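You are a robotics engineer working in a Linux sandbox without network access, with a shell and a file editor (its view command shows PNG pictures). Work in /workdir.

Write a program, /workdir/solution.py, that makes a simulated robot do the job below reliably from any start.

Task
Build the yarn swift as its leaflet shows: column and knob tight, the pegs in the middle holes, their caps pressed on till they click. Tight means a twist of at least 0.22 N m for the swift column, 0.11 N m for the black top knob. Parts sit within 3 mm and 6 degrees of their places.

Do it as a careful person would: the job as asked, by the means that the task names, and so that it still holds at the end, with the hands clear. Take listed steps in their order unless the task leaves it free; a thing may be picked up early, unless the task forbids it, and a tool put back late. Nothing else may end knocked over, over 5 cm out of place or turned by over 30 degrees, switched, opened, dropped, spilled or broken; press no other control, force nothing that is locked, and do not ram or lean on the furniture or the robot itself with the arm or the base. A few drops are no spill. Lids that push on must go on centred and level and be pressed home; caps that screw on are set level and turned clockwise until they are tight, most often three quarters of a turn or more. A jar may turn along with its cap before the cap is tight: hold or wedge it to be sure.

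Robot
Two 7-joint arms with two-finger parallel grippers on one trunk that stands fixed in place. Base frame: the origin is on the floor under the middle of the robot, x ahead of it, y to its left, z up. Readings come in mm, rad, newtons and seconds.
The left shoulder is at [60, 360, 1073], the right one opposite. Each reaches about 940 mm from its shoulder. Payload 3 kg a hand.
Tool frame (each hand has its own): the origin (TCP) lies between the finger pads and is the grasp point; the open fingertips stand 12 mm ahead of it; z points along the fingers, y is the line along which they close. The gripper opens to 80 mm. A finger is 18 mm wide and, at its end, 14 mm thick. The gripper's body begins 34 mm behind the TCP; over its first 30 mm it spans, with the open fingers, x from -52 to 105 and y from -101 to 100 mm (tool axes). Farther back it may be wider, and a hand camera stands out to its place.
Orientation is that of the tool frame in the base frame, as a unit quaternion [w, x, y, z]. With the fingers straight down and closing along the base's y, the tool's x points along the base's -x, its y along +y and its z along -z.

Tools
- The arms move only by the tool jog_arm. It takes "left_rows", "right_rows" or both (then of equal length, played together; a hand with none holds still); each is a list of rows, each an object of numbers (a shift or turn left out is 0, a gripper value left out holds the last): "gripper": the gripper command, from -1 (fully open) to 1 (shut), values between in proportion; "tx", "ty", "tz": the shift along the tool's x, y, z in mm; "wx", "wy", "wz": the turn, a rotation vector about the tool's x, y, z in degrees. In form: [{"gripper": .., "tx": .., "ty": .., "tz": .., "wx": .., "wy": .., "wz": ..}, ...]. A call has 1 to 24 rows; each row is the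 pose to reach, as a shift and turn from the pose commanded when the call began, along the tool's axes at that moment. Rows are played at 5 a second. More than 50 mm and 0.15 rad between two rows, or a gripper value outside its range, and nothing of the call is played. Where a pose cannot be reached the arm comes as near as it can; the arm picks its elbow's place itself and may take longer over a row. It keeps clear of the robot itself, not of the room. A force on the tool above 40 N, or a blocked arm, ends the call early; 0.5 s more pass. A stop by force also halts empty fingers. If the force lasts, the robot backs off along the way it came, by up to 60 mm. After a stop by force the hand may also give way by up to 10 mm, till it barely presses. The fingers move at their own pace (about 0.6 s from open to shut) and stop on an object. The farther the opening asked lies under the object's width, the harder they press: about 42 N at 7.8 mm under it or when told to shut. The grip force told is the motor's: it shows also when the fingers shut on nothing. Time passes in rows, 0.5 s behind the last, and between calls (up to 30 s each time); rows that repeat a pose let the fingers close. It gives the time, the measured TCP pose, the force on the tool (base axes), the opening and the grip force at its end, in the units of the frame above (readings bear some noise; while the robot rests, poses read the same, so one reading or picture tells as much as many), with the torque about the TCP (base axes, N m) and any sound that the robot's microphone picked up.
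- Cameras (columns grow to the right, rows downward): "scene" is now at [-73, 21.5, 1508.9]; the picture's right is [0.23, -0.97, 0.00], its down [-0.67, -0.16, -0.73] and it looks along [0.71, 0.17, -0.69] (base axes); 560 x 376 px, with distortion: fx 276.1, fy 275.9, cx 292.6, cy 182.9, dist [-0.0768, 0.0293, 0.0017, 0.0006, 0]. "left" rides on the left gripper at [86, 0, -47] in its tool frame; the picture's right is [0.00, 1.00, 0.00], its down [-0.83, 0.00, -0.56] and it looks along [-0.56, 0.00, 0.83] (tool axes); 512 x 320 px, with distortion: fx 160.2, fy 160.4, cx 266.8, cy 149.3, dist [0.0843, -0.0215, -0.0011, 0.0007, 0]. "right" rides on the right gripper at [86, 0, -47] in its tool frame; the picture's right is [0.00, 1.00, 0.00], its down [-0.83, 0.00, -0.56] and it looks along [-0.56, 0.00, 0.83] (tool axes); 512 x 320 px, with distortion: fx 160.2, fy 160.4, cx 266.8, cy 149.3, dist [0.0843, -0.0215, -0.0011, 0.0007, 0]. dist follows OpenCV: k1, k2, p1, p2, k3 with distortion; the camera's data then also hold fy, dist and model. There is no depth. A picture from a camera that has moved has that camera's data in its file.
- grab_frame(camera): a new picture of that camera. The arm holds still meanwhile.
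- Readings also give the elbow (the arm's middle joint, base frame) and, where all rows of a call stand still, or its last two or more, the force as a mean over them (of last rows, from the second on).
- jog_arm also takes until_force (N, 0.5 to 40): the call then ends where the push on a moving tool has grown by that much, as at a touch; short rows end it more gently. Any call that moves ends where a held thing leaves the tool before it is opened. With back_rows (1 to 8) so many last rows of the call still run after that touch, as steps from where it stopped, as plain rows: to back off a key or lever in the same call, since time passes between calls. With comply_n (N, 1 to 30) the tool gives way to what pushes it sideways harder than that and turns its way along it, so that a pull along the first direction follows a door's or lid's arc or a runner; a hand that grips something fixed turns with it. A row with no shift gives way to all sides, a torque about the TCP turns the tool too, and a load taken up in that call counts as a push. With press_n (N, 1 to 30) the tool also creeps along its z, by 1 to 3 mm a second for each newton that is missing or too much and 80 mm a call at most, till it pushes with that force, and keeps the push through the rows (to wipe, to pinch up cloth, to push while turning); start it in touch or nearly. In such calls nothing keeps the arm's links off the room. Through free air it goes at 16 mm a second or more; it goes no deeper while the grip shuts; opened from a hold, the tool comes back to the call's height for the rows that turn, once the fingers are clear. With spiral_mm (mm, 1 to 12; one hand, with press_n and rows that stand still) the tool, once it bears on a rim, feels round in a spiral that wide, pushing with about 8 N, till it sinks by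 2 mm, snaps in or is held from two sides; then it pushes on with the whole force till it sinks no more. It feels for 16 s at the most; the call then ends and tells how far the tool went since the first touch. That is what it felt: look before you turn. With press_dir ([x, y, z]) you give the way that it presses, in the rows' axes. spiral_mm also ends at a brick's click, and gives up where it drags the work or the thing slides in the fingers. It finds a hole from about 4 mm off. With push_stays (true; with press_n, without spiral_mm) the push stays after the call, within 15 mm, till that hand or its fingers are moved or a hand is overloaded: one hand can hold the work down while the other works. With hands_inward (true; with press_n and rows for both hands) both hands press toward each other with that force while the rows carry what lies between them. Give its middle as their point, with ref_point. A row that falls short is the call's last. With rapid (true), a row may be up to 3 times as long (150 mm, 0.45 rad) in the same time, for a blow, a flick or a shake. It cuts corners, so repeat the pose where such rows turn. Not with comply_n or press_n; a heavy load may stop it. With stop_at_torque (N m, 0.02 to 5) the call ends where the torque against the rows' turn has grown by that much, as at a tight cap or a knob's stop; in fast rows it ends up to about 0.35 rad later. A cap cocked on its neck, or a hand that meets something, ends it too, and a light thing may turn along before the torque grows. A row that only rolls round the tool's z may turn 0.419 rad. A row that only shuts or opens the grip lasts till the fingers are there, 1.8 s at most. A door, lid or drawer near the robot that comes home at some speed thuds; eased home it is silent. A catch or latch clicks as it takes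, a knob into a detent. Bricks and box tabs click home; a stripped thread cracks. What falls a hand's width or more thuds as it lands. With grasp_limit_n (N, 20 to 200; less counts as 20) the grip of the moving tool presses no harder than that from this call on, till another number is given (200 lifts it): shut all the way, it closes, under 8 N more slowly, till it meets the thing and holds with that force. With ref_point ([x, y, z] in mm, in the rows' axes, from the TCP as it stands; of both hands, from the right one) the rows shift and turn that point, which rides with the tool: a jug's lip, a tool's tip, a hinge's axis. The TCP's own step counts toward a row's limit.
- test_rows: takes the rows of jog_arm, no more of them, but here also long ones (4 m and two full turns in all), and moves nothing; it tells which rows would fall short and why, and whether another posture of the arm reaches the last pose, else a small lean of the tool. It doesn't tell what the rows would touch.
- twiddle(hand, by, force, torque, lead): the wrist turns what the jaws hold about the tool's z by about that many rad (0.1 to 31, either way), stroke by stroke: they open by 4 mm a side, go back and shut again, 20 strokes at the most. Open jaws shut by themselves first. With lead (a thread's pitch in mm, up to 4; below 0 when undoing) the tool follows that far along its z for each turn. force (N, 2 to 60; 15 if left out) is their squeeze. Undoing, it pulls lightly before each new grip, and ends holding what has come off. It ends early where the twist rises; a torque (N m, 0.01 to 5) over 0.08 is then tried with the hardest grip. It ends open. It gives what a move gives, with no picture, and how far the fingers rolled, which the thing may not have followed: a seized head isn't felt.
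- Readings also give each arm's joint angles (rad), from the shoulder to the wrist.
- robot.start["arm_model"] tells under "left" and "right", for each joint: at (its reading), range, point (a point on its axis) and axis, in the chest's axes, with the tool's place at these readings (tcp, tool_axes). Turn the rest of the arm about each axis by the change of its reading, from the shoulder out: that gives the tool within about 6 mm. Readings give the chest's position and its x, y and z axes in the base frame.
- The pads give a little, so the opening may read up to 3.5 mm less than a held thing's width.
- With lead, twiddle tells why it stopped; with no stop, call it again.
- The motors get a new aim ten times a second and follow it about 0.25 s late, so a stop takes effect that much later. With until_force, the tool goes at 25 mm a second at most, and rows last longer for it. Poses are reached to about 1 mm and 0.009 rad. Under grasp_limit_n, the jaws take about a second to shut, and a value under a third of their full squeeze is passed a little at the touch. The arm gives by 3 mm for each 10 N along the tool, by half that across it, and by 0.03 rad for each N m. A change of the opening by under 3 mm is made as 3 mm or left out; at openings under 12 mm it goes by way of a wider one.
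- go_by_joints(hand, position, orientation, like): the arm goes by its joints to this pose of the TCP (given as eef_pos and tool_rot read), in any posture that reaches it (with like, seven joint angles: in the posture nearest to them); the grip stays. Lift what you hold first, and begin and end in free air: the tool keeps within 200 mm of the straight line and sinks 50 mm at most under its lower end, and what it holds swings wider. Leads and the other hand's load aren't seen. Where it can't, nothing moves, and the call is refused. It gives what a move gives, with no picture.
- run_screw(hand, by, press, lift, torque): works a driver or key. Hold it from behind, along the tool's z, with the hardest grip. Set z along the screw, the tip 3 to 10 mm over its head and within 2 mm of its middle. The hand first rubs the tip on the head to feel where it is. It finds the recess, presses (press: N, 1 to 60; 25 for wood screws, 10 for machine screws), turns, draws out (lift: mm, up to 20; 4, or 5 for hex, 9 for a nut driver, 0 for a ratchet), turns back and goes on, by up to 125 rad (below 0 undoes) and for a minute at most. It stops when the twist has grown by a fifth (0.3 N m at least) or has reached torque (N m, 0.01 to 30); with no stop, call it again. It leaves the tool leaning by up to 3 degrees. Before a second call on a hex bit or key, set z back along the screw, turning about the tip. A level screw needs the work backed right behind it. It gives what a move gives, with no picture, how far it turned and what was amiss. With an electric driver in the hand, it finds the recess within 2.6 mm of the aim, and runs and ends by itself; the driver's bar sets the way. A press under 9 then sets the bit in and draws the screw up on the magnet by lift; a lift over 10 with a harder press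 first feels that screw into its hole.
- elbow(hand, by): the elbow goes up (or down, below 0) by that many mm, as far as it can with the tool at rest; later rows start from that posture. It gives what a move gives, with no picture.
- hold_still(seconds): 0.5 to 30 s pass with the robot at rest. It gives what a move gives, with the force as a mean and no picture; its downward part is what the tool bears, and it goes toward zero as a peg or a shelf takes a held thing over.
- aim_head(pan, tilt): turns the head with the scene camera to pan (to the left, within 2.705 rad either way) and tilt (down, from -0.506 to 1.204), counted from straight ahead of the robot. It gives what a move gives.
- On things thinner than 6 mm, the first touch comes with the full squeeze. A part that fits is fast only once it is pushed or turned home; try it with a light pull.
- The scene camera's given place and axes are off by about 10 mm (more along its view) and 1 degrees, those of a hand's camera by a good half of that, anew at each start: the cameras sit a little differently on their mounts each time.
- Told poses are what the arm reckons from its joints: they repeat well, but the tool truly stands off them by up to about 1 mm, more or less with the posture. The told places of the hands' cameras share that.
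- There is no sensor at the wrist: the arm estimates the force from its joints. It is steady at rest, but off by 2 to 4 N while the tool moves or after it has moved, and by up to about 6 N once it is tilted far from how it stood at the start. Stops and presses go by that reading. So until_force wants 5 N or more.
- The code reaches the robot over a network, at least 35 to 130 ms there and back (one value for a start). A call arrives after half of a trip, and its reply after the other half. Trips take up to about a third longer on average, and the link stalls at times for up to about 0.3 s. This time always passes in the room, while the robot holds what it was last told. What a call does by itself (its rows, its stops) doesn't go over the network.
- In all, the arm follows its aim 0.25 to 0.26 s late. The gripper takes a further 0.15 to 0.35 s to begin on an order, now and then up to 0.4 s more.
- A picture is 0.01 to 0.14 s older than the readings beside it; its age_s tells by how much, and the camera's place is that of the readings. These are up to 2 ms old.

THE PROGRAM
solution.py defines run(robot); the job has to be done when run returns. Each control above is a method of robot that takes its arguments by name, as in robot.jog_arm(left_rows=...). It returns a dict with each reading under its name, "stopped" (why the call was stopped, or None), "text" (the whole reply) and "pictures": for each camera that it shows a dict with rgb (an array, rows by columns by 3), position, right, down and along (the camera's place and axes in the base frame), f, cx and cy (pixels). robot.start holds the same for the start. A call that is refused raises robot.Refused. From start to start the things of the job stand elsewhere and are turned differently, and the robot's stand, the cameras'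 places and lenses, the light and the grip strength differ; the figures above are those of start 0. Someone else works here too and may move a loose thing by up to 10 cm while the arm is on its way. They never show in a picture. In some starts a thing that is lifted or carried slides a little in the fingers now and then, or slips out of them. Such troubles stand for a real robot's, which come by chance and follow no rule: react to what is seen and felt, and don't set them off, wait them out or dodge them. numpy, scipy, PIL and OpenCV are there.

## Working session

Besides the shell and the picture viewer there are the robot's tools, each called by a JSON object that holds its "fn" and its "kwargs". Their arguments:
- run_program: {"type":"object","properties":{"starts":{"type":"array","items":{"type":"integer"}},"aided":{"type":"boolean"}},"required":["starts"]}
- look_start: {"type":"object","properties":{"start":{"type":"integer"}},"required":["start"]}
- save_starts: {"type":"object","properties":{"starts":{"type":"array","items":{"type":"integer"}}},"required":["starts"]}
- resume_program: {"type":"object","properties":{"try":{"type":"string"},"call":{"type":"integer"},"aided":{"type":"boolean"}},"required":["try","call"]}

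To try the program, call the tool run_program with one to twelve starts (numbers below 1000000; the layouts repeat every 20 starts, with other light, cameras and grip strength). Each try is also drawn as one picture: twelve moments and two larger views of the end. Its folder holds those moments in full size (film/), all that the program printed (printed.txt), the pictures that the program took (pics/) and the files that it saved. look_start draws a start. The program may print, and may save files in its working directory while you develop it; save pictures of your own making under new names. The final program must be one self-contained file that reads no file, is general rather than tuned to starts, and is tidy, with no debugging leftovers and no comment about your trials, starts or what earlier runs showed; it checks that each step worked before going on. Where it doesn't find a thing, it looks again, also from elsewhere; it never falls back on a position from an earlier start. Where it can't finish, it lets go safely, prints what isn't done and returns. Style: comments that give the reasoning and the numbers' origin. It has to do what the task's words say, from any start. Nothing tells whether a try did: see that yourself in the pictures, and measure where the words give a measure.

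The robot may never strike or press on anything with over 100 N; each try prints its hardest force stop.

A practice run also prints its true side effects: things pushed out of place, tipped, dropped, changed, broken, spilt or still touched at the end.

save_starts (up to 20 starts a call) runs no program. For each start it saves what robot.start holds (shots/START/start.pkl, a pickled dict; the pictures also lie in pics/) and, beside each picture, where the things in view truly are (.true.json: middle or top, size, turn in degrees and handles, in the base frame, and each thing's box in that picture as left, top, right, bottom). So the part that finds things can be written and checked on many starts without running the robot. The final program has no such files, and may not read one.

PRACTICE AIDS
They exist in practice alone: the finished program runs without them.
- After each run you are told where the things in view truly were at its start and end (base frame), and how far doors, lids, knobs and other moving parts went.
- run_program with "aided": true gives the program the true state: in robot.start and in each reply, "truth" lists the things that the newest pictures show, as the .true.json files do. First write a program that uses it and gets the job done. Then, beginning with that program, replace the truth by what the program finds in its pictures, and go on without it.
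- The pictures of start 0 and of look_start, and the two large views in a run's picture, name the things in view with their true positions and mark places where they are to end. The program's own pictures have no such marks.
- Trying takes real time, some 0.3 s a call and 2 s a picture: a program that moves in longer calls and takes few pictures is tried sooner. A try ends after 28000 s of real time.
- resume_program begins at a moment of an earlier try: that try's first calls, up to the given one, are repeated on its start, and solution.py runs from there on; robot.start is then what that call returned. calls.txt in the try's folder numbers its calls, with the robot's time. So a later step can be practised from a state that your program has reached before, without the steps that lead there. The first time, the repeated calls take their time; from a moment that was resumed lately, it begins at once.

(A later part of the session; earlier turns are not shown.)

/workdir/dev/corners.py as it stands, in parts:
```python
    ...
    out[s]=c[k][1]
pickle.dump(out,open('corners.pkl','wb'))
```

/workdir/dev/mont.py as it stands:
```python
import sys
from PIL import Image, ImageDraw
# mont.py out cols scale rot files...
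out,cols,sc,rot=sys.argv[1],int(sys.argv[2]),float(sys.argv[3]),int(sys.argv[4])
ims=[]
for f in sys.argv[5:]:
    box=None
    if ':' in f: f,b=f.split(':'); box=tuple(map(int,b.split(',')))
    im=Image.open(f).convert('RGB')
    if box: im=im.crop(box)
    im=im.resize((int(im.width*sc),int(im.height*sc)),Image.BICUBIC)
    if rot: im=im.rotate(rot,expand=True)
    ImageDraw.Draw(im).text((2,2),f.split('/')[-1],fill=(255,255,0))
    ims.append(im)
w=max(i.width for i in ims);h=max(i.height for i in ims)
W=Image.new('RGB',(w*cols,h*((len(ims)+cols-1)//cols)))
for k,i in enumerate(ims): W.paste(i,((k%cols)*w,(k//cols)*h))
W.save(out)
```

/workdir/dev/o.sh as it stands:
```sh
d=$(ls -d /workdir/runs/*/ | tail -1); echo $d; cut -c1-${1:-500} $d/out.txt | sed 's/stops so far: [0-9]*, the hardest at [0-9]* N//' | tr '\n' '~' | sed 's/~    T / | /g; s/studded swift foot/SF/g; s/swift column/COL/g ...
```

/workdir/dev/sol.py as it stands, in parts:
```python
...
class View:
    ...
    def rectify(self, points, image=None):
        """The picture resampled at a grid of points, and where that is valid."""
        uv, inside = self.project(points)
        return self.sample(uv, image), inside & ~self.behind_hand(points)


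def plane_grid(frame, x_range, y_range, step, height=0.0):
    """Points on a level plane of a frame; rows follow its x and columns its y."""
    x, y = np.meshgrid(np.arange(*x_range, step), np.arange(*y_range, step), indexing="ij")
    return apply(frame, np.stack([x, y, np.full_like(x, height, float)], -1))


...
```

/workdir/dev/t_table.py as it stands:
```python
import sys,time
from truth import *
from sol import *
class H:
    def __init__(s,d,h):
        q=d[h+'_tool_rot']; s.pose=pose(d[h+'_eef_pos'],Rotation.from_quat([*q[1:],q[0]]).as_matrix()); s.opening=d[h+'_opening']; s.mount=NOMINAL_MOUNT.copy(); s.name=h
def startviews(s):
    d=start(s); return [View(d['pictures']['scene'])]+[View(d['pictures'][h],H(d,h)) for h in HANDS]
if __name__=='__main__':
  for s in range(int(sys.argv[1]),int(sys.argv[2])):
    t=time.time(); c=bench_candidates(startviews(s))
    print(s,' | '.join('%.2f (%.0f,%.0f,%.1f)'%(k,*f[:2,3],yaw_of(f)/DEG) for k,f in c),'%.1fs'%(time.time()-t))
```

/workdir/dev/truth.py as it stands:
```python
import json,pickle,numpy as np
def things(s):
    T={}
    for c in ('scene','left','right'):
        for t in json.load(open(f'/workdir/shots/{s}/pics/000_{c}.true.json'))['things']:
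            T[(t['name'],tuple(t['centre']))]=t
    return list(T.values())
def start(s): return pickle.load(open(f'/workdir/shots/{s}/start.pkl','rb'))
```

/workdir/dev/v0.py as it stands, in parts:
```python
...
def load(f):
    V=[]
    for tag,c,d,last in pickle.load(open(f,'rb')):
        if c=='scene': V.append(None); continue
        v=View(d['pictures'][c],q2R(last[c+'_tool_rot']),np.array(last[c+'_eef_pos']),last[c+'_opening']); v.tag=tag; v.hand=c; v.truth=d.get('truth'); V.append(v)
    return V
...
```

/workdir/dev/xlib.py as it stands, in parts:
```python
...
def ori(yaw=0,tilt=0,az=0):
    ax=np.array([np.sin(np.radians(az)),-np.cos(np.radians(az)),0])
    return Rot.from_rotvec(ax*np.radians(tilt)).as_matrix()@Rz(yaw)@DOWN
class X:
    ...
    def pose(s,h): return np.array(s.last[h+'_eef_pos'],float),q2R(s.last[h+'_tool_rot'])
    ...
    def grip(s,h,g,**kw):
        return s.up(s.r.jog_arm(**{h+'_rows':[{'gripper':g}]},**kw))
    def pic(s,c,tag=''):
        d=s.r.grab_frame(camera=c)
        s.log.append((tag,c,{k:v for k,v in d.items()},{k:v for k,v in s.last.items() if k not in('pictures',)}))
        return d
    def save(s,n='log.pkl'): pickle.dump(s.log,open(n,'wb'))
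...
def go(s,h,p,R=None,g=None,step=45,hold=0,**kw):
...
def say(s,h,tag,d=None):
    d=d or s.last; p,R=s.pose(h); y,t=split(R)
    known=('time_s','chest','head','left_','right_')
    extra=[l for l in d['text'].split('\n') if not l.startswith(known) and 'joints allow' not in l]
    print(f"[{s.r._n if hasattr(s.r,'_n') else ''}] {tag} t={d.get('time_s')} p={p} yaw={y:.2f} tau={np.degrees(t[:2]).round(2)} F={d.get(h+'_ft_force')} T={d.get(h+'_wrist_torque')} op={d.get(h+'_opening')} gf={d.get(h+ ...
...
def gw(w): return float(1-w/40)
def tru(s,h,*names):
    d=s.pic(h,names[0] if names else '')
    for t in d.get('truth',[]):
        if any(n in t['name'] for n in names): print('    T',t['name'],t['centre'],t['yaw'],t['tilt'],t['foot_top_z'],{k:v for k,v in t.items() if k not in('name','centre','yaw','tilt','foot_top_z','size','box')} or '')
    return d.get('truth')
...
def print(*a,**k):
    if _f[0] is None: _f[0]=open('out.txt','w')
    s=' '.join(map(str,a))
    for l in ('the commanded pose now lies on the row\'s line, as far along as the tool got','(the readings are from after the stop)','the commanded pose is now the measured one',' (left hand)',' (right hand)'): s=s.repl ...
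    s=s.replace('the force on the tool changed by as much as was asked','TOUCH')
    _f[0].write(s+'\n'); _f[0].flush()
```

```bash
cd /workdir && sh dev/o.sh
```

```text
/workdir/runs/013_start6/
   T COL [628, 242, 807] -171 0 [767, 847]
[10] grip t=375.5 p=[750.7 173.8 757.7] yaw=-9.98 tau=[-0.1   0.12] F=[1.5, 1.5, 2] T=[-0.2, 0.12, -0.07] op=31 gf=23.8 
[15] ring above t=382.5 p=[628.1 242.2 853. ] yaw=-9.98 tau=[ 0.08 -0.35] F=[1.8, 1.5, 0.7] T=[-0.13, 0.16, 0.03] op=31 gf=24.5 
[16] ring touch t=383.9 p=[627.9 242.2 848.2] yaw=-9.98 tau=[ 0.08 -0.35] F=[1.3, 1, 1.2] T=[-0.21, 0.14, 0.03] op=31 gf=24.4 
[17] ring down t=386.9 p=[627.8 242.  822.7] yaw=-9.98 tau=[ 0.08 -0.35] F=[0.8, 0.9, 1.4] T=[-0.15, 0.11, -0.01] op=31 gf=24.1 
   T white bearing ring [629, 242, 810] 9 0 [807, 813]
   T COL [628, 242, 807] -171 0 [767, 847]
[27] grip t=395.5 p=[665.4 400.1 757.6] yaw=-0.00 tau=[0. 0.] F=[0.7, 2.1, 2.3] T=[-0.15, 0.04, 0.1] op=25.8 gf=23.9 
[32] pale above t=401.5 p=[628.1 242.4 853.2] yaw=-40.24 tau=[ 0.07 -0.15] F=[1, 0.5, 0.2] T=[-0.14, 0.1, 0.06] op=25.8 gf=24.4 
[33] pale touch t=402.9 p=[628.1 242.3 848.7] yaw=-40.24 tau=[-0.08 -0.22] F=[2.4, 0.4, -0.1] T=[-0.16, 0.29, 0.2] op=25.8 gf=24 
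[34] pale down t=405.5 p=[627.3 241.9 828.8] yaw=-40.24 tau=[-0.08 -0.22] F=[2.6, -0.3, 2.4] T=[-0.11, 0.05, 0.05] op=25.8 gf=24 
   T pale swift arm [627, 242, 823] -40 0 [813, 833]
   T COL [628, 242, 807] -171 0 [767, 847]
   T pale swift arm [627, 242, 823] -40 0 [813, 833]
[45] grip t=414.4 p=[647.9 451.9 768.1] yaw=-3.90 tau=[-0.11  0.12] F=[1.2, 0.4, 0.8] T=[-0.26, -0.04, -0.03] op=25.8 gf=24 
[50] dark above t=420.5 p=[628.6 241.6 855.7] yaw=50.05 tau=[ 0.14 -0.57] F=[-0.3, 1.1, 4.9] T=[-0.24, -0.16, 0] op=25.8 gf=24.1 
[51] dark touch t=421.9 p=[627.4 241.8 848.2] yaw=50.05 tau=[ 0.15 -0.31] F=[0.4, 1.2, -0.1] T=[-0.12, -0.02, 0.03] op=25.8 gf=23.8 
[52] dark down t=422.9 p=[627.5 241.8 846.6] yaw=50.05 tau=[ 0.15 -0.31] F=[0.8, 0.4, 0.7] T=[0, -0.06, 0.05] op=25.8 gf=24.1 
[53] dark more t=424.5 p=[627.7 242.2 845.5] yaw=49.95 tau=[ 0.3  -0.37] F=[-0.1, 0.9, 1] T=[-0.03, -0.03, -0.02] op=25.8 gf=24.3  stopped in row 5: TOUCH; 
   T dark swift arm [628, 241, 823] 50 0 [813, 833]
   T pale swift arm [628, 242, 823] -40 0 [813, 833]
   T COL [628, 242, 807] -171 0 [767, 847]
297 426.8 s grab_frame
```

```bash
cd /workdir && cat > dev/x2.py <<'E'
from xlib import *
from xlib import print
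Z=np.array([0,0,1.])
class Y:
    def __init__(s,robot,h='left'):
        s.r=robot; s.x=X(robot); s.h=h; s.x.up(robot.hold_still(seconds=.5))
    def find(s,n,near=None):
        T=[t for t in s.x.pic(s.h,n)['truth'] if n in t['name']]
        if near is not None: T.sort(key=lambda t:np.linalg.norm(np.array(t['centre'][:2])-near[:2]))
        if T: print('   T',T[0]['name'],T[0]['centre'],T[0]['yaw'],T[0]['tilt'],T[0]['foot_top_z']); return T[0]
    def up(s,z=930): s.x.go(s.h,s.x.pose(s.h)[0]*[1,1,0]+z*Z)
    def pick(s,p,yaw,w,z=930):
        x,h=s.x,s.h
        s.up(z); x.go(h,[p[0],p[1],z],ori(yaw),g=gw(w+14)); x.go(h,np.array(p)+25*Z); x.pic(h,'pre'); x.go(h,p,step=12,hold=1); x.grip(h,1); x.say(h,'grip'); s.up(z)
    def put(s,p,yaw,w):
        x,h=s.x,s.h
        x.go(h,[p[0],p[1],x.pose(h)[0][2]],ori(yaw)); x.go(h,np.array(p)+10*Z); x.go(h,p,step=4,hold=1); s.rel(w)
    def rows(s,P,**kw):
        p0,R0=s.x.pose(s.h)
        return s.x.up(s.r.jog_arm(**{s.h+'_rows':[dict(zip(('tx','ty','tz'),map(float,R0.T@q))) for q in P]},**kw))
    def insert(s,c,yaw,depth,tag,pre=2.5):
        x,h=s.x,s.h
        c=np.array(c,float); x.go(h,[c[0],c[1],x.pose(h)[0][2]],ori(yaw)); x.go(h,c+14*Z,hold=1); x.pic(h,'hover'); x.go(h,c+2*Z,step=6,hold=1); x.say(h,tag+' above')
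        z0=x.pose(h)[0][2]; s.rows([-Z*k*(2+pre)/3 for k in(1,2,3,3)]); x.say(h,tag+' touch'); 
        for r in (1.0,1.7,2.5):
            if x.pose(h)[0][2]<z0-2-pre+0.9: break
            a=np.arange(1,11)*2*np.pi/8
            s.rows([r*np.array([np.cos(t),np.sin(t),0]) for t in a]+[0*Z,0*Z]); x.say(h,tag+' circle %.1f'%r)
        n=int(np.ceil((depth-pre)/2.5))
        if n>0: s.rows([-Z*k*(depth-pre)/n for k in list(range(1,n+1))+[n]],until_force=12); x.say(h,tag+' down')
    def base(s): return np.array(s.find('column')['centre'][:2],float)
    def rel(s,w): s.x.grip(s.h,gw(w+10)); s.x.go(s.h,s.x.pose(s.h)[0]+30*Z)
E
cat > solution.py <<'E'
import sys,os,time
sys.path.insert(0,'/workdir/dev')
from x2 import *
from xlib import print
def run(robot):
    s=Y(robot); x=s.x; h=s.h
    s.up(); S=s.base()
    s.pick([523,150,757.5],40,24); s.put([500,510,757.8],-90,24)
    s.pick([758,235,770],0,32); s.put([580,510,770.3],-90,32)
    s.pick([751,173,757.7],-10,32); s.insert([*S,838+12.7],-10,28,'ring'); s.rel(32); S=s.base()
    s.pick([665,400,757.7],0,26); s.insert([*S,838+12.7],-40,23,'pale'); s.rel(26); S=s.base(); y=s.find('pale')['yaw']
    s.pick([648,452,768],-4,26); s.insert([*S,856],(y+90+90)%180-90,10,'dark'); s.rel(26); s.find('dark'); s.find('pale'); S=s.base()
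    s.up(); x.go(h,[500,510,930],ori(-90)); W=s.find('washer')['centre']; K=s.find('knob')['centre']
    s.pick([*W[:2],757.5],-90,24); s.insert([*S,838+12.5],0,4.5,'washer'); s.rel(24); s.find('washer'); S=s.base()
    s.pick([*K[:2],767],-90,32); s.insert([*S,847+22],0,10,'knob'); s.find('knob'); s.rel(32); s.find('knob')
    x.save()
E
```

```text
(no output)
```

{"fn": "resume_program", "kwargs": {"try": "011_start6", "call": 240, "aided": true}}

```text
start 6: the program ran to its end; ended at 522 s after 121 calls; force stops 1, the hardest at 40 N; side effects: none; picture: runs/014_start6/film.png
truly, at the start (base frame, mm): studded swift foot middle [621.0, 244.0, 762.0], turned -112.0 degrees; cross foot middle [651.0, 46.0, 756.0], turned 2.0 degrees; white bearing ring middle [751.0, 173.0, 748.0], turned 9.0 degrees; brass washer middle [523.0, 150.0, 747.0], turned -179.0 degrees; pale swift arm middle [665.0, 400.0, 755.0], turned 0.0 degrees; dark swift arm middle [648.0, 452.0, 755.0], turned -4.0 degrees; skein peg middle [532.0, -7.0, 791.0], turned -90.0 degrees; skein peg middle [574.0, -7.0, 791.0], turned -90.0 degrees; skein peg middle [616.0, -7.0, 791.0], turned -90.0 degrees; skein peg middle [658.0, -7.0, 791.0], turned -90.0 degrees; swift column middle [786.0, 314.0, 785.0], turned -133.0 degrees; black top knob middle [758.0, 235.0, 757.0], turned -28.0 degrees; green peg cap middle [517.0, 228.0, 754.0], turned -42.0 degrees; green peg cap middle [516.0, -65.0, 754.0], turned -82.0 degrees; green peg cap middle [769.0, -74.0, 754.0], turned 59.0 degrees; green peg cap middle [818.0, -96.0, 754.0], turned -134.0 degrees
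truly, at the end (base frame, mm): studded swift foot middle [628.0, 242.0, 762.0], turned -130.0 degrees; cross foot middle [628.0, 242.0, 756.0], turned -40.0 degrees; brass washer middle [628.0, 242.0, 835.0], turned 142.0 degrees; pale swift arm middle [629.0, 242.0, 823.0], turned -39.0 degrees; dark swift arm middle [628.0, 242.0, 823.0], turned 51.0 degrees; skein peg middle [532.0, -7.0, 791.0], turned -90.0 degrees; skein peg middle [574.0, -7.0, 791.0], turned -90.0 degrees; skein peg middle [616.0, -7.0, 791.0], turned -90.0 degrees; skein peg middle [658.0, -7.0, 791.0], turned -90.0 degrees; swift column middle [628.0, 242.0, 807.0], turned -171.0 degrees; black top knob middle [587.0, 282.0, 847.0], turned -101.0 degrees; green peg cap middle [517.0, 228.0, 754.0], turned -42.0 degrees; green peg cap middle [516.0, -65.0, 754.0], turned -82.0 degrees; green peg cap middle [769.0, -74.0, 754.0], turned 59.0 degrees; green peg cap middle [818.0, -96.0, 754.0], turned -134.0 degrees; yarn swift leaflet middle [894.0, 225.0, 892.0], turned -90.0 degrees
```

```bash
cd /workdir && sh dev/o.sh
```

```text
/workdir/runs/014_start6/
   T COL [628, 242, 807] -171 0 [767, 847]
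[10] grip t=376.3 p=[522.7 149.9 757.5] yaw=39.99 tau=[ 0.04 -0.11] F=[1, 0.9, 1.4] T=[-0.06, 0.09, 0.07] op=22 gf=24.4 
[22] grip t=395.1 p=[757.7 234.4 770. ] yaw=0.23 tau=[ 0.12 -0.23] F=[1.4, 1.7, 0.9] T=[-0.15, 0.11, -0.07] op=30.2 gf=23.9 
[34] grip t=414.1 p=[751.  172.6 757.3] yaw=-10.10 tau=[0. 0.] F=[0.3, 0.4, 1.6] T=[-0.01, -0.05, 0.09] op=31 gf=24.2 
[39] ring above t=419.8 p=[628.6 242.9 852.8] yaw=-10.10 tau=[0.01 0.11] F=[1, 0.9, 0] T=[-0.01, 0.07, 0] op=31 gf=24 
[40] ring touch t=421.2 p=[628.4 242.3 848.2] yaw=-10.10 tau=[0. 0.] F=[1.8, 0.9, -0.1] T=[-0.18, 0.07, 0.11] op=31 gf=23.7 
[41] ring down t=424.1 p=[628.  242.3 823.2] yaw=-10.10 tau=[0.01 0.11] F=[0.8, 1.1, 0.7] T=[-0.05, -0.02, 0.11] op=31 gf=23.6 
   T COL [628, 242, 807] -171 0 [767, 847]
[50] grip t=432.9 p=[665.1 400.3 757.4] yaw=-0.34 tau=[-0.   -0.23] F=[0.2, 0.8, 1.6] T=[-0.09, -0.07, 0.18] op=25.8 gf=23.9 
[55] pale above t=438.4 p=[628.1 242.7 852.4] yaw=-39.52 tau=[ 0.11 -0.04] F=[0.3, 0.5, -0.2] T=[-0.05, 0.03, 0.14] op=25.8 gf=23.8 
[56] pale touch t=439.8 p=[628.1 242.9 848. ] yaw=-39.52 tau=[ 0.11 -0.04] F=[0.7, 0.3, -0.6] T=[-0.04, 0.13, 0.14] op=25.8 gf=24.3 
[57] pale down t=442.4 p=[628.  242.4 827.2] yaw=-39.52 tau=[ 0.11 -0.04] F=[0.6, 1, -0.3] T=[-0.19, 0.09, 0.04] op=25.8 gf=23.8 
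   T COL [628, 242, 807] -171 0 [767, 847]
   T pale swift arm [628, 242, 823] -40 0 [813, 833]
[67] grip t=451.4 p=[647.4 451.9 767.1] yaw=-4.01 tau=[-0.11  0.  ] F=[1.3, 1.2, 1] T=[-0.19, 0, 0] op=25.8 gf=24 
[72] dark above t=457.4 p=[628.4 242.3 858.5] yaw=50.31 tau=[-0.01 -0.26] F=[2.4, 0.8, 0.7] T=[-0.05, 0.27, 0.15] op=25.8 gf=23.8 
[73] dark touch t=458.8 p=[628.7 241.8 853.8] yaw=50.31 tau=[-0.11 -0.3 ] F=[0.9, 1.4, -0.3] T=[-0.22, 0.13, 0.17] op=25.8 gf=23.6 
[74] dark down t=460.2 p=[627.7 241.8 845.7] yaw=50.31 tau=[-0.01 -0.26] F=[1.3, 0.7, 0.5] T=[-0.17, 0.11, 0.06] op=25.8 gf=23.4 
   T dark swift arm [629, 241, 830] 50 11 [818, 843]
   T pale swift arm [628, 242, 823] -40 0 [813, 833]
   T COL [628, 242, 807] -171 0 [767, 847]
   T brass washer [501, 509, 747] 51 0 [745, 749]
   T black top knob [588, 543, 761] 135 103 [739, 784]
[89] grip t=474.6 p=[500.7 508.7 757.9] yaw=-90.00 tau=[0.08 0.08] F=[0.9, 0.7, 0.5] T=[-0.12, 0.02, 0.07] op=22 gf=23.8 
[94] washer above t=481.7 p=[628.2 242.2 854.9] yaw=0.11 tau=[-0.23 -0.11] F=[-1.3, 0.7, 5.4] T=[-0.01, -0.09, 0.13] op=22 gf=23.5 
[95] washer touch t=483.1 p=[628.6 241.9 854.7] yaw=0.00 tau=[-0.34 -0.34] F=[-4.2, 1.6, 12.9] T=[-0.12, -0.07, 0.12] op=22 gf=23.5 
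[96] washer circle 1 t=486.1 p=[629.4 241.6 854.4] yaw=0.11 tau=[-0.46 -0.46] F=[-3.1, 0.6, 15.5] T=[-0.26, -0.05, 0.1] op=22 gf=24.5 
[97] washer circle 1.7 t=489.1 p=[628.5 242.4 847.9] yaw=0.11 tau=[-0.11 -0.11] F=[1.8, 0.2, -0.1] T=[-0.25, 0.06, 0.1] op=22 gf=23.7 
[98] washer down t=490.1 p=[628.6 242.3 846.2] yaw=0.11 tau=[-0.11 -0.  ] F=[1.7, 1, 0.4] T=[-0.23, 0.19, 0.06] op=22 gf=24 
   T brass washer [628, 242, 835] 142 0 [833, 837]
   T COL [628, 241, 807] -171 0 [767, 847]
[108] grip t=501.1 p=[588.1 543.1 766.5] yaw=-90.32 tau=[ 0.08 -0.08] F=[1.4, 0.5, 1.1] T=[-0.08, 0.07, 0.2] op=30.4 gf=23.2 
[113] knob above t=508.2 p=[628.1 240.3 871.1] yaw=0.34 tau=[-0.34 -0.12] F=[0.5, 1.3, 1] T=[-0.18, -0.01, 0.1] op=30.2 gf=24.1 
[114] knob touch t=509.6 p=[628.6 240.  867.5] yaw=0.34 tau=[-0.34 -0.12] F=[-0.4, 1.5, 3.6] T=[-0.15, -0.03, 0.11] op=30.2 gf=23.7 
[115] knob circle 1 t=512.6 p=[628.6 240.7 867.5] yaw=0.34 tau=[-0.34 -0.12] F=[0.2, -0.5, 2.9] T=[-0.08, 0, 0.12] op=30.2 gf=24.4 
[116] knob circle 1.7 t=515.6 p=[628.7 240.8 867.5] yaw=0.34 tau=[-0.34 -0.12] F=[-0.1, 0, 3] T=[-0.28, -0.03, 0.02] op=30.2 gf=23.7 
[117] knob circle 2.5 t=518.5 p=[628.7 241.  867.6] yaw=0.34 tau=[-0.23 -0.12] F=[1.8, 1, 2.2] T=[-0.21, 0.02, 0.13] op=30.2 gf=24.3 
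[118] knob down t=519.9 p=[629.  241.  867.6] yaw=0.34 tau=[-0.23 -0.  ] F=[0.8, 0.8, 1.5] T=[-0.18, 0.02, 0.16] op=30.2 gf=23.6  stopped in row 4: TOUCH; 
   T black top knob [629, 240, 863] -140 104 [841, 885]
   T black top knob [587, 282, 847] -101 73 [828, 866]
361 522.3 s grab_frame
```

```bash
cd /workdir && ls runs/014_start6/pics | grep png | tr '\n' ' '; sed -n 255,275p runs/014_start6/calls.txt; cd runs/014_start6; python ../../dev/mont.py ../../view/a.png 3 1 180 $(ls pics/*.png | grep -v 000_ | tail -20 | head -15)
```

```text
275_left.png 278_left.png 282_left.png 295_left.png 308_left.png 314_left.png 320_left.png 325_left.png 331_left.png 337_left.png 338_left.png 342_left.png 349_left.png 355_left.png 356_left.png 357_left.png 360_left.png 361_left.png 365_left.png 372_left.png 380_left.png 381_left.png 385_left.png 392_left.png 399_left.png 402_left.png 255 386.4 s jog_arm
256 387.8 s jog_arm
257 390.8 s jog_arm
258 392.1 s jog_arm
259 392.2 s grab_frame
260 393.6 s jog_arm
261 395.1 s jog_arm
262 396.5 s jog_arm
263 399.7 s jog_arm
264 401.3 s jog_arm
265 403.5 s jog_arm
266 404.5 s jog_arm
267 405.3 s jog_arm
268 406.5 s jog_arm
269 409.3 s jog_arm
270 410.9 s jog_arm
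271 411.0 s grab_frame
272 412.4 s jog_arm
273 414.1 s jog_arm
274 415.7 s jog_arm
275 417.1 s jog_arm
```

View /workdir/view/a.png

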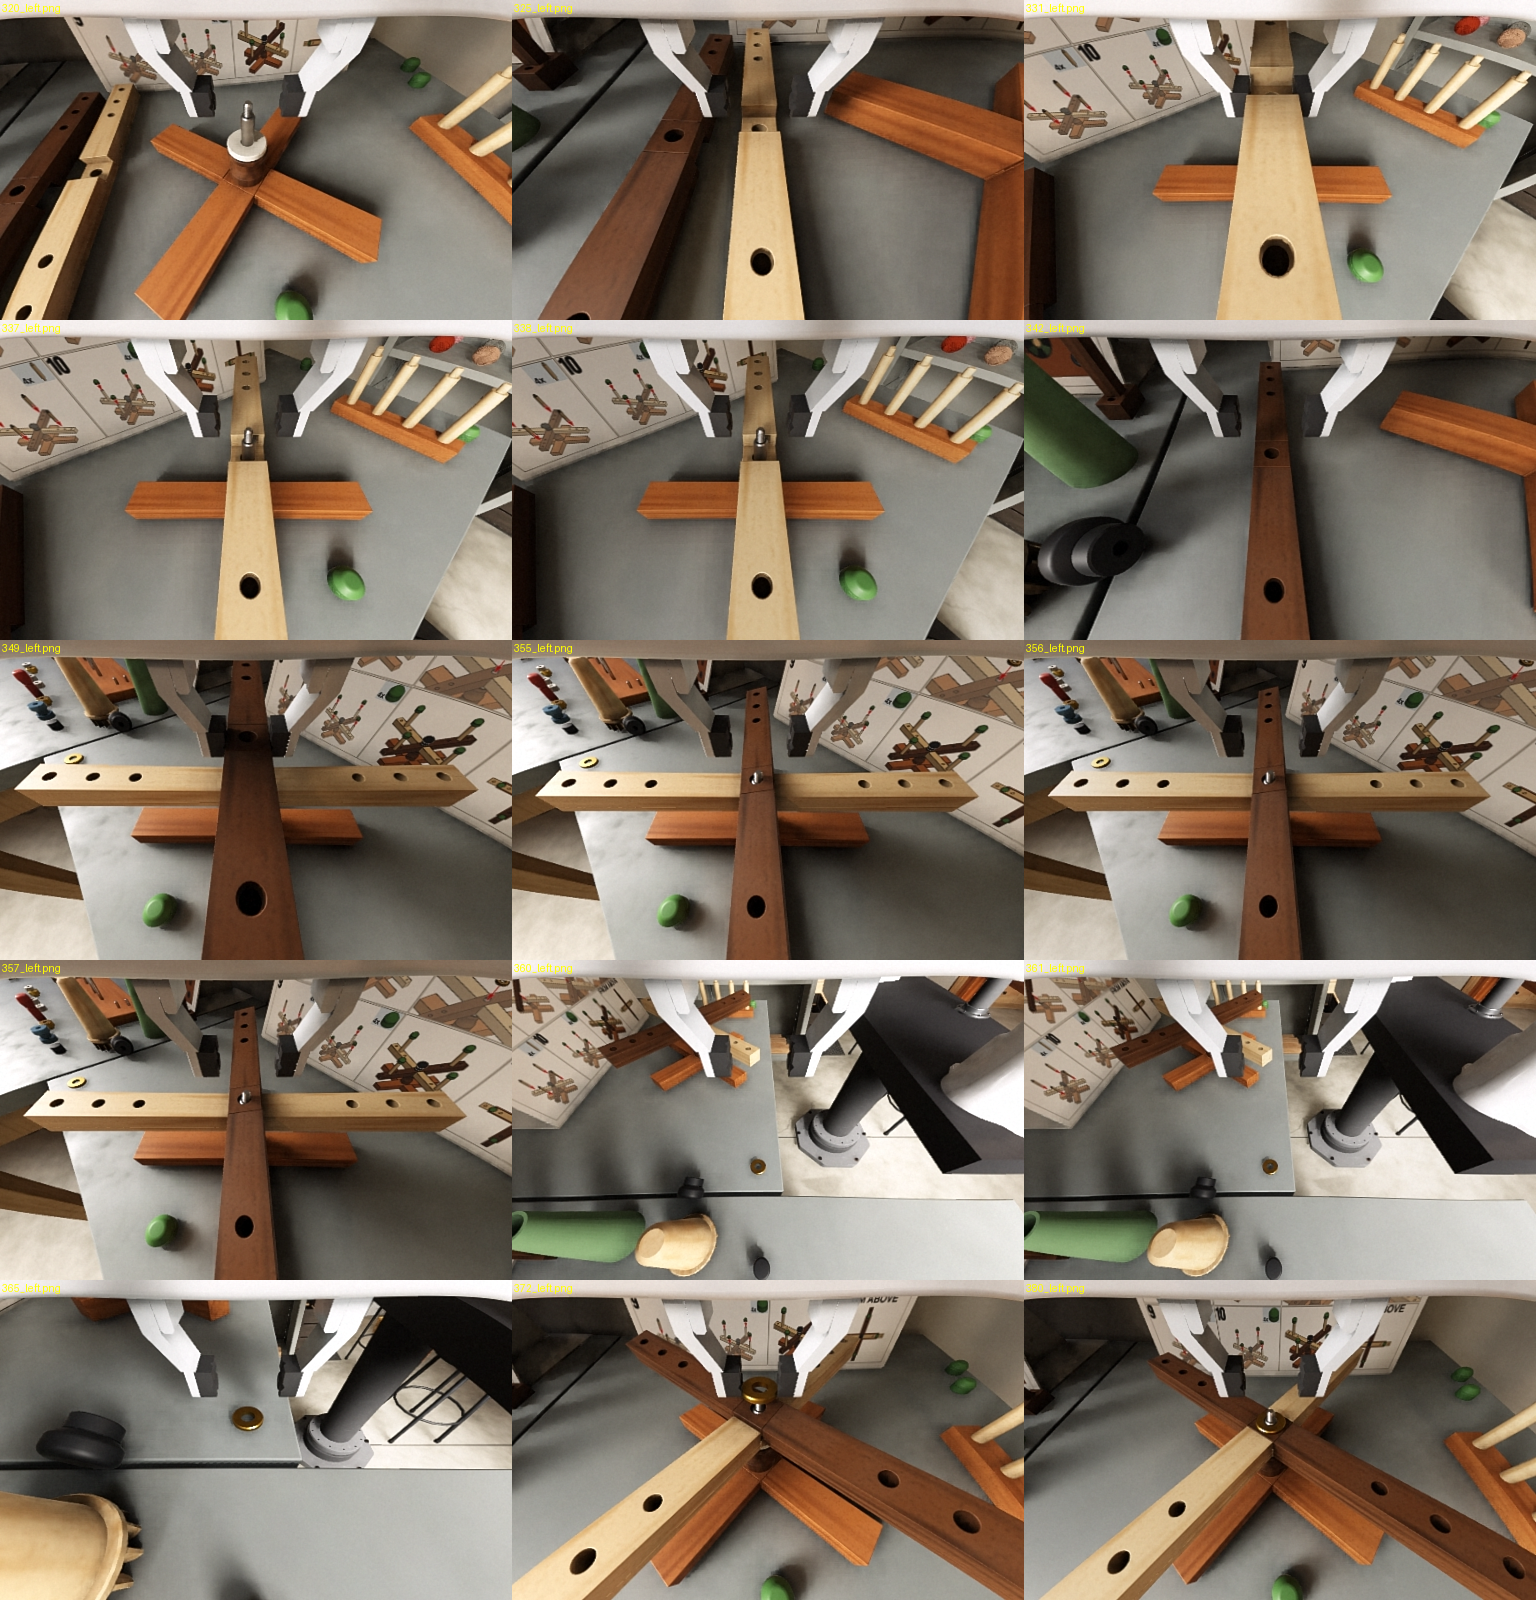

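```bash
cd /workdir/runs/014_start6; python ../../dev/mont.py ../../view/a.png 3 1 180 pics/282_left.png pics/295_left.png pics/308_left.png pics/314_left.png pics/392_left.png pics/399_left.png; ls film; python - <<'E'
import pickle
for tag,c,d,last in pickle.load(open('log.pkl','rb')):
    print(tag,last['time_s'],[(t['centre'],t['tilt']) for t in d['truth'] if 'knob' in t['name']])
E
```

```text
00_366s.png
01_386s.png
02_386s.png
03_407s.png
04_429s.png
05_429s.png
06_453s.png
07_453s.png
08_479s.png
09_505s.png
10_505s.png
11_522s.png
column 368.3 [([758.0, 235.0, 757.0], 0)]
pre 373.4 [([758.0, 235.0, 757.0], 0)]
pre 392.1 [([758.0, 235.0, 757.0], 0)]
pre 410.9 [([588.0, 543.0, 761.0], 103)]
hover 418.3 [([588.0, 543.0, 761.0], 103)]
column 426.3 [([588.0, 543.0, 761.0], 103)]
pre 430.2 [([588.0, 543.0, 761.0], 103)]
hover 437.1 [([588.0, 543.0, 761.0], 103)]
column 444.5 [([588.0, 543.0, 761.0], 103)]
pale 444.5 [([588.0, 543.0, 761.0], 103)]
pre 448.7 [([588.0, 543.0, 761.0], 103)]
hover 456.1 [([588.0, 543.0, 761.0], 103)]
dark 462.3 [([588.0, 543.0, 761.0], 103)]
pale 462.3 [([588.0, 543.0, 761.0], 103)]
column 462.3 [([588.0, 543.0, 761.0], 103)]
washer 468.0 [([588.0, 543.0, 761.0], 103)]
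knob 468.0 [([588.0, 543.0, 761.0], 103)]
pre 471.7 [([588.0, 543.0, 761.0], 103)]
hover 480.4 [([588.0, 543.0, 761.0], 103)]
washer 492.2 [([588.0, 543.0, 761.0], 103)]
column 492.2 [([588.0, 543.0, 761.0], 103)]
pre 497.9 [([588.0, 543.0, 761.0], 103)]
hover 506.6 [([628.0, 240.0, 879.0], 104)]
knob 519.9 [([629.0, 240.0, 863.0], 104)]
knob 522.2 [([587.0, 282.0, 847.0], 73)]
```

View /workdir/view/a.png

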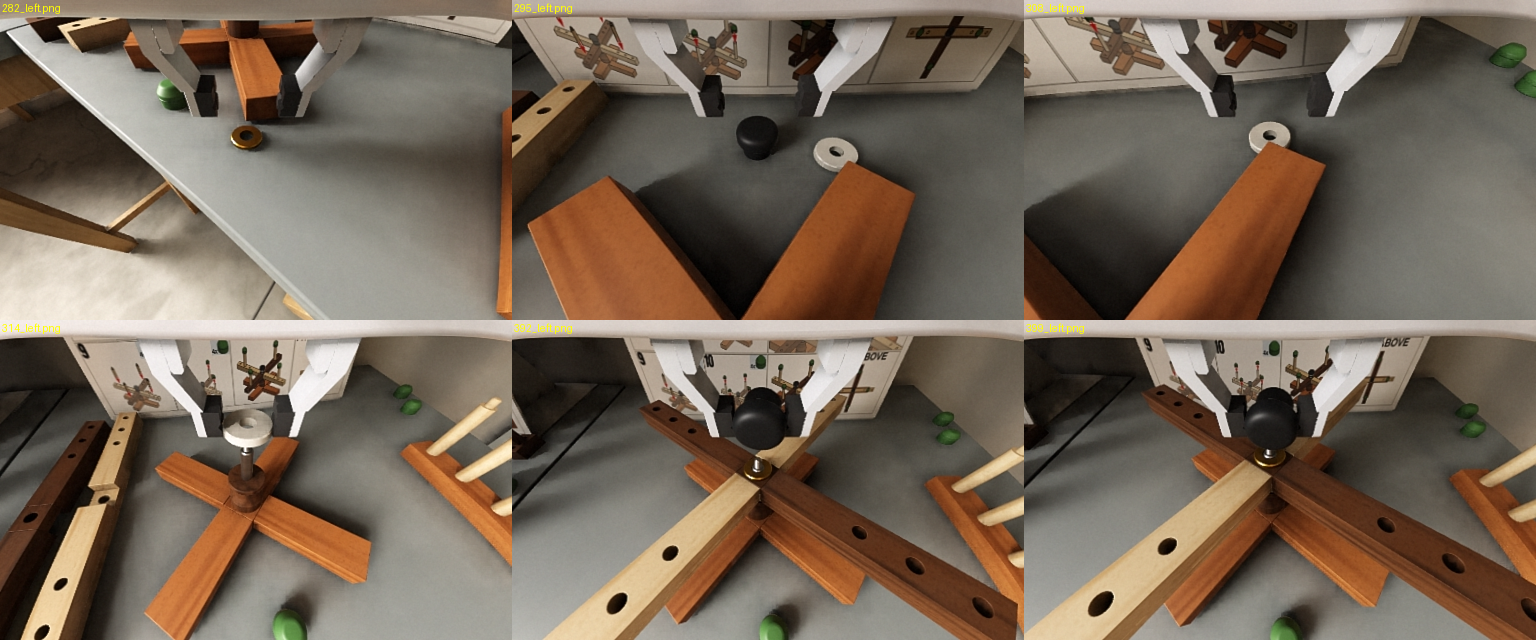

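```bash
cd /workdir && cat > solution.py <<'E'
import sys,os,time
sys.path.insert(0,'/workdir/dev')
from x2 import *
from xlib import print
def run(robot):
    s=Y(robot); x=s.x; h=s.h
    x.say(h,'start'); s.find('knob')
    x.go(h,[580,510,930],ori(-90)); x.say(h,'over'); s.find('knob')
    x.go(h,[580,510,780.3]); x.say(h,'low'); s.find('knob')
    x.go(h,[580,510,770.3],step=4,hold=1); x.say(h,'down'); s.find('knob')
    x.grip(h,gw(42)); x.say(h,'open'); s.find('knob')
    x.go(h,[580,510,800.3]); x.say(h,'up'); s.find('knob')
    x.save()
E
```

```text
(no output)
```

{"fn": "resume_program", "kwargs": {"try": "014_start6", "call": 262, "aided": true}}

```text
start 6: the program ran to its end; ended at 407 s after 12 calls; force stops 1, the hardest at 40 N; side effects: cw spindle is still touched; picture: runs/015_start6/film.png
truly, at the start (base frame, mm): studded swift foot middle [621.0, 244.0, 762.0], turned -112.0 degrees; cross foot middle [651.0, 46.0, 756.0], turned 2.0 degrees; white bearing ring middle [751.0, 173.0, 748.0], turned 9.0 degrees; brass washer middle [523.0, 150.0, 747.0], turned -179.0 degrees; pale swift arm middle [665.0, 400.0, 755.0], turned 0.0 degrees; dark swift arm middle [648.0, 452.0, 755.0], turned -4.0 degrees; skein peg middle [532.0, -7.0, 791.0], turned -90.0 degrees; skein peg middle [574.0, -7.0, 791.0], turned -90.0 degrees; skein peg middle [616.0, -7.0, 791.0], turned -90.0 degrees; skein peg middle [658.0, -7.0, 791.0], turned -90.0 degrees; swift column middle [786.0, 314.0, 785.0], turned -133.0 degrees; black top knob middle [758.0, 235.0, 757.0], turned -28.0 degrees; green peg cap middle [517.0, 228.0, 754.0], turned -42.0 degrees; green peg cap middle [516.0, -65.0, 754.0], turned -82.0 degrees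; green peg cap middle [769.0, -74.0, 754.0], turned 59.0 degrees; green peg cap middle [818.0, -96.0, 754.0], turned -134.0 degrees
truly, at the end (base frame, mm): studded swift foot middle [628.0, 242.0, 762.0], turned -130.0 degrees; cross foot middle [628.0, 242.0, 756.0], turned -40.0 degrees; white bearing ring middle [751.0, 173.0, 748.0], turned 9.0 degrees; pale swift arm middle [665.0, 400.0, 755.0], turned 0.0 degrees; dark swift arm middle [648.0, 452.0, 755.0], turned -4.0 degrees; skein peg middle [532.0, -7.0, 791.0], turned -90.0 degrees; skein peg middle [574.0, -7.0, 791.0], turned -90.0 degrees; skein peg middle [616.0, -7.0, 791.0], turned -90.0 degrees; skein peg middle [658.0, -7.0, 791.0], turned -90.0 degrees; swift column middle [628.0, 242.0, 807.0], turned -171.0 degrees; black top knob middle [588.0, 543.0, 761.0], turned 137.0 degrees; green peg cap middle [517.0, 228.0, 754.0], turned -42.0 degrees; green peg cap middle [516.0, -65.0, 754.0], turned -82.0 degrees; green peg cap middle [769.0, -74.0, 754.0], turned 59.0 degrees; green peg cap middle [818.0, -96.0, 754.0], turned -134.0 degrees; geared spindle middle [575.0, 597.0, 796.0], turned -91.0 degrees
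```

```bash
cd /workdir && sh dev/o.sh; cd runs/015*; python ../../dev/mont.py ../../view/a.png 3 1 180 $(ls pics/*.png | tail -6)
```

```text
/workdir/runs/015_start6/
[2] start t=397.6 p=[758.2 235.6 929.8] yaw=0.23 tau=[ 0.   -0.11] F=[0.6, -0.8, 0] T=[0.04, -0.01, 0.01] op=30.2 gf=24.2 
   T black top knob [759, 235, 917] -27 0 [905, 930]
[4] over t=400.7 p=[579.8 509.2 929.7] yaw=-89.68 tau=[-0.16  0.32] F=[1.9, 0.1, 0] T=[-0.04, 0.05, 0.04] op=30.2 gf=23.9 
   T black top knob [580, 509, 917] -117 0 [905, 930]
[6] low t=402.4 p=[581.3 511.9 794.6] yaw=-89.68 tau=[0.16 0.32] F=[0.8, 0.1, 3.5] T=[0.34, 0.16, 0.07] op=30.2 gf=24.1  stopped in row 4: the force on the tool passed its limit at 40 N ; 
   T black top knob [582, 511, 782] -117 1 [770, 795]
[8] down t=404.7 p=[583.5 514.8 787.5] yaw=-88.78 tau=[ 4.47 -0.68] F=[-4, 8, 33.1] T=[2.47, 0.12, 0.6] op=30.2 gf=23.8 
   T black top knob [584, 515, 775] -117 5 [761, 789]
[10] open t=405.8 p=[583.5 514.8 787.5] yaw=-88.78 tau=[ 4.3  -0.68] F=[-5.4, 7.6, 35.1] T=[2.6, -0.04, 0.52] op=42.3 gf=0 
   T black top knob [588, 543, 761] 137 103 [739, 784]
[12] up t=406.7 p=[579.8 507.6 792.1] yaw=-90.16 tau=[ 2.51 -0.08] F=[3.5, 6.6, 15.3] T=[0.96, 0.34, -0.2] op=42.3 gf=0.1 
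   T black top knob [588, 543, 761] 137 103 [739, 784]
274 406.8 s grab_frame
```

View /workdir/view/a.png

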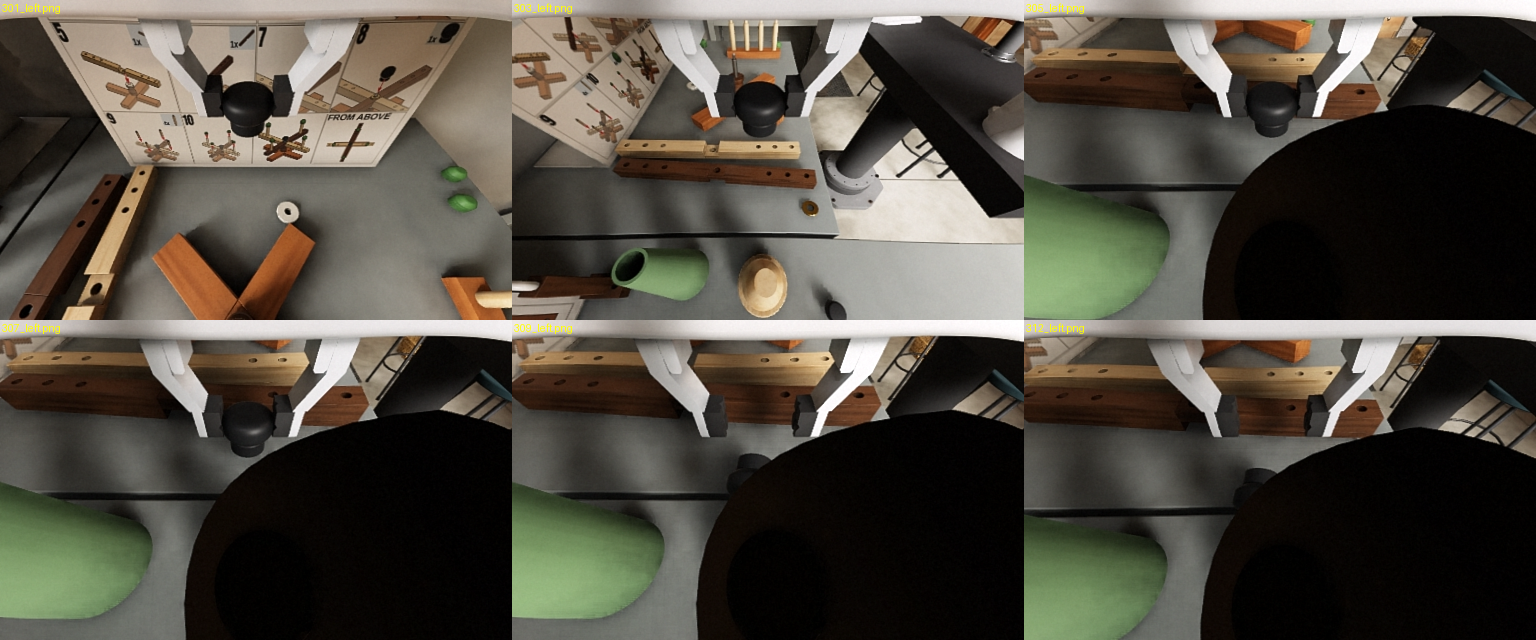

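```bash
cd /workdir
cd dev; cat > nb.py <<'E'
from t_table import *
import pickle
C=pickle.load(open('corners.pkl','rb')); T=[]
for s in range(20):
    V=startviews(s); g=plane_grid(C[s],(520,-40),(900,480),-2.0)
    ims=[]
    for v in V[:2]:
        im,ok=v.rectify(g); im=np.ascontiguousarray((im*ok[...,None]).clip(0,255).astype(np.uint8)); ims.append(im)
    im=ims[1]; cv2.putText(im,str(s),(3,15),0,.6,(255,255,0),2)
    for y in(670,740): cv2.line(im,((900-y)//2,0),((900-y)//2,8),(255,0,0),1)
    T.append(im)
cv2.imwrite('../view/a.png',np.vstack([np.hstack(T[i:i+7]+[0*T[0]]*(7-len(T[i:i+7]))) for i in(0,7,14)])[...,::-1])
E
python nb.py
```

```text
(no output)
```

View /workdir/view/a.png

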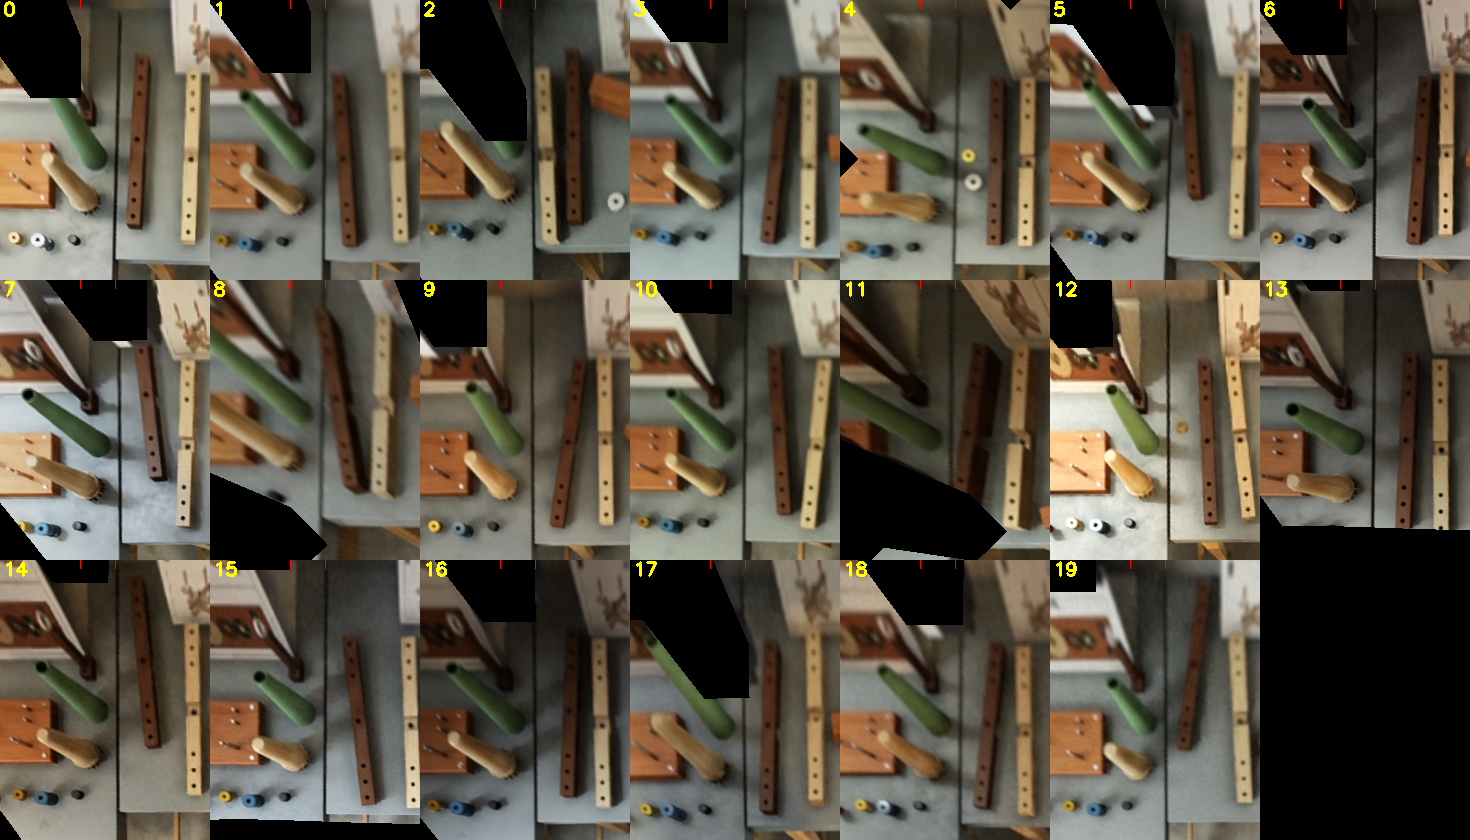

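```bash
cd /workdir && cat > solution.py <<'E'
import sys,os,time
sys.path.insert(0,'/workdir/dev')
from x2 import *
from xlib import print
def run(robot):
    s=Y(robot); x=s.x; h=s.h
    x.go(h,[560,150,1000],ori(0))
    x.go('right',[560,-130,1060],ori(90,45,90)); x.say('right','r')
    for y in (0,-45,-90):
        x.go(h,[560,150,1000],ori(y)); x.pic('right','hand%d'%y)
    x.go('right',[500,-400,1000],ori(0))
    for p,y in (([600,520,960],0),([700,520,960],0),([620,470,900],90),([720,480,900],80),([520,600,980],0)):
        x.go(h,p,ori(y)); x.pic(h,'nb')
    x.go(h,[330,200,950],ori(0))
    for z,yaws in ((686,(0,-25,-50,-90,-120,-150,-180)),(650,(0,-45,-90,-135,-180)),(610,(0,-90,-180))):
        for y in yaws:
            x.go(h,[335,200,x.pose(h)[0][2]]); x.go(h,[335,200,z],ori(y))
            d=x.go(h,[440,200,z],step=4.5,until_force=6); x.say(h,'z%d y%d reach %.1f'%(z,y,466-x.pose(h)[0][0]))
        x.go(h,[335,200,z]); x.go(h,[335,200,z],ori(0))
    x.go(h,[335,200,950]); x.save()
E
```

```text
(no output)
```

{"fn": "run_program", "kwargs": {"starts": [6], "aided": true}}

```text
start 6: the program ran to its end; ended at 142 s after 76 calls; force stops 0; side effects: none; picture: runs/016_start6/film.png
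truly, at the start (base frame, mm): studded swift foot middle [621.0, 244.0, 762.0], turned -112.0 degrees; cross foot middle [651.0, 46.0, 756.0], turned 2.0 degrees; white bearing ring middle [751.0, 173.0, 748.0], turned 9.0 degrees; brass washer middle [523.0, 150.0, 747.0], turned -179.0 degrees; pale swift arm middle [665.0, 400.0, 755.0], turned 0.0 degrees; dark swift arm middle [648.0, 452.0, 755.0], turned -4.0 degrees; skein peg middle [532.0, -7.0, 791.0], turned -90.0 degrees; skein peg middle [574.0, -7.0, 791.0], turned -90.0 degrees; skein peg middle [616.0, -7.0, 791.0], turned -90.0 degrees; skein peg middle [658.0, -7.0, 791.0], turned -90.0 degrees; swift column middle [786.0, 314.0, 785.0], turned -133.0 degrees; black top knob middle [758.0, 235.0, 757.0], turned -28.0 degrees; green peg cap middle [517.0, 228.0, 754.0], turned -42.0 degrees; green peg cap middle [516.0, -65.0, 754.0], turned -82.0 degrees; green peg cap middle [769.0, -74.0, 754.0], turned 59.0 degrees; green peg cap middle [818.0, -96.0, 754.0], turned -134.0 degrees
truly, at the end (base frame, mm): studded swift foot middle [621.0, 244.0, 762.0], turned -112.0 degrees; cross foot middle [651.0, 46.0, 756.0], turned 2.0 degrees; white bearing ring middle [751.0, 173.0, 748.0], turned 9.0 degrees; brass washer middle [523.0, 150.0, 747.0], turned -179.0 degrees; pale swift arm middle [665.0, 400.0, 755.0], turned 0.0 degrees; dark swift arm middle [648.0, 452.0, 755.0], turned -4.0 degrees; skein peg middle [532.0, -7.0, 791.0], turned -90.0 degrees; skein peg middle [574.0, -7.0, 791.0], turned -90.0 degrees; skein peg middle [616.0, -7.0, 791.0], turned -90.0 degrees; skein peg middle [658.0, -7.0, 791.0], turned -90.0 degrees; swift column middle [786.0, 314.0, 785.0], turned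 -133.0 degrees; black top knob middle [758.0, 235.0, 757.0], turned -28.0 degrees; green peg cap middle [517.0, 228.0, 754.0], turned -42.0 degrees; green peg cap middle [516.0, -65.0, 754.0], turned -82.0 degrees; green peg cap middle [769.0, -74.0, 754.0], turned 59.0 degrees; green peg cap middle [818.0, -96.0, 754.0], turned -134.0 degrees
```

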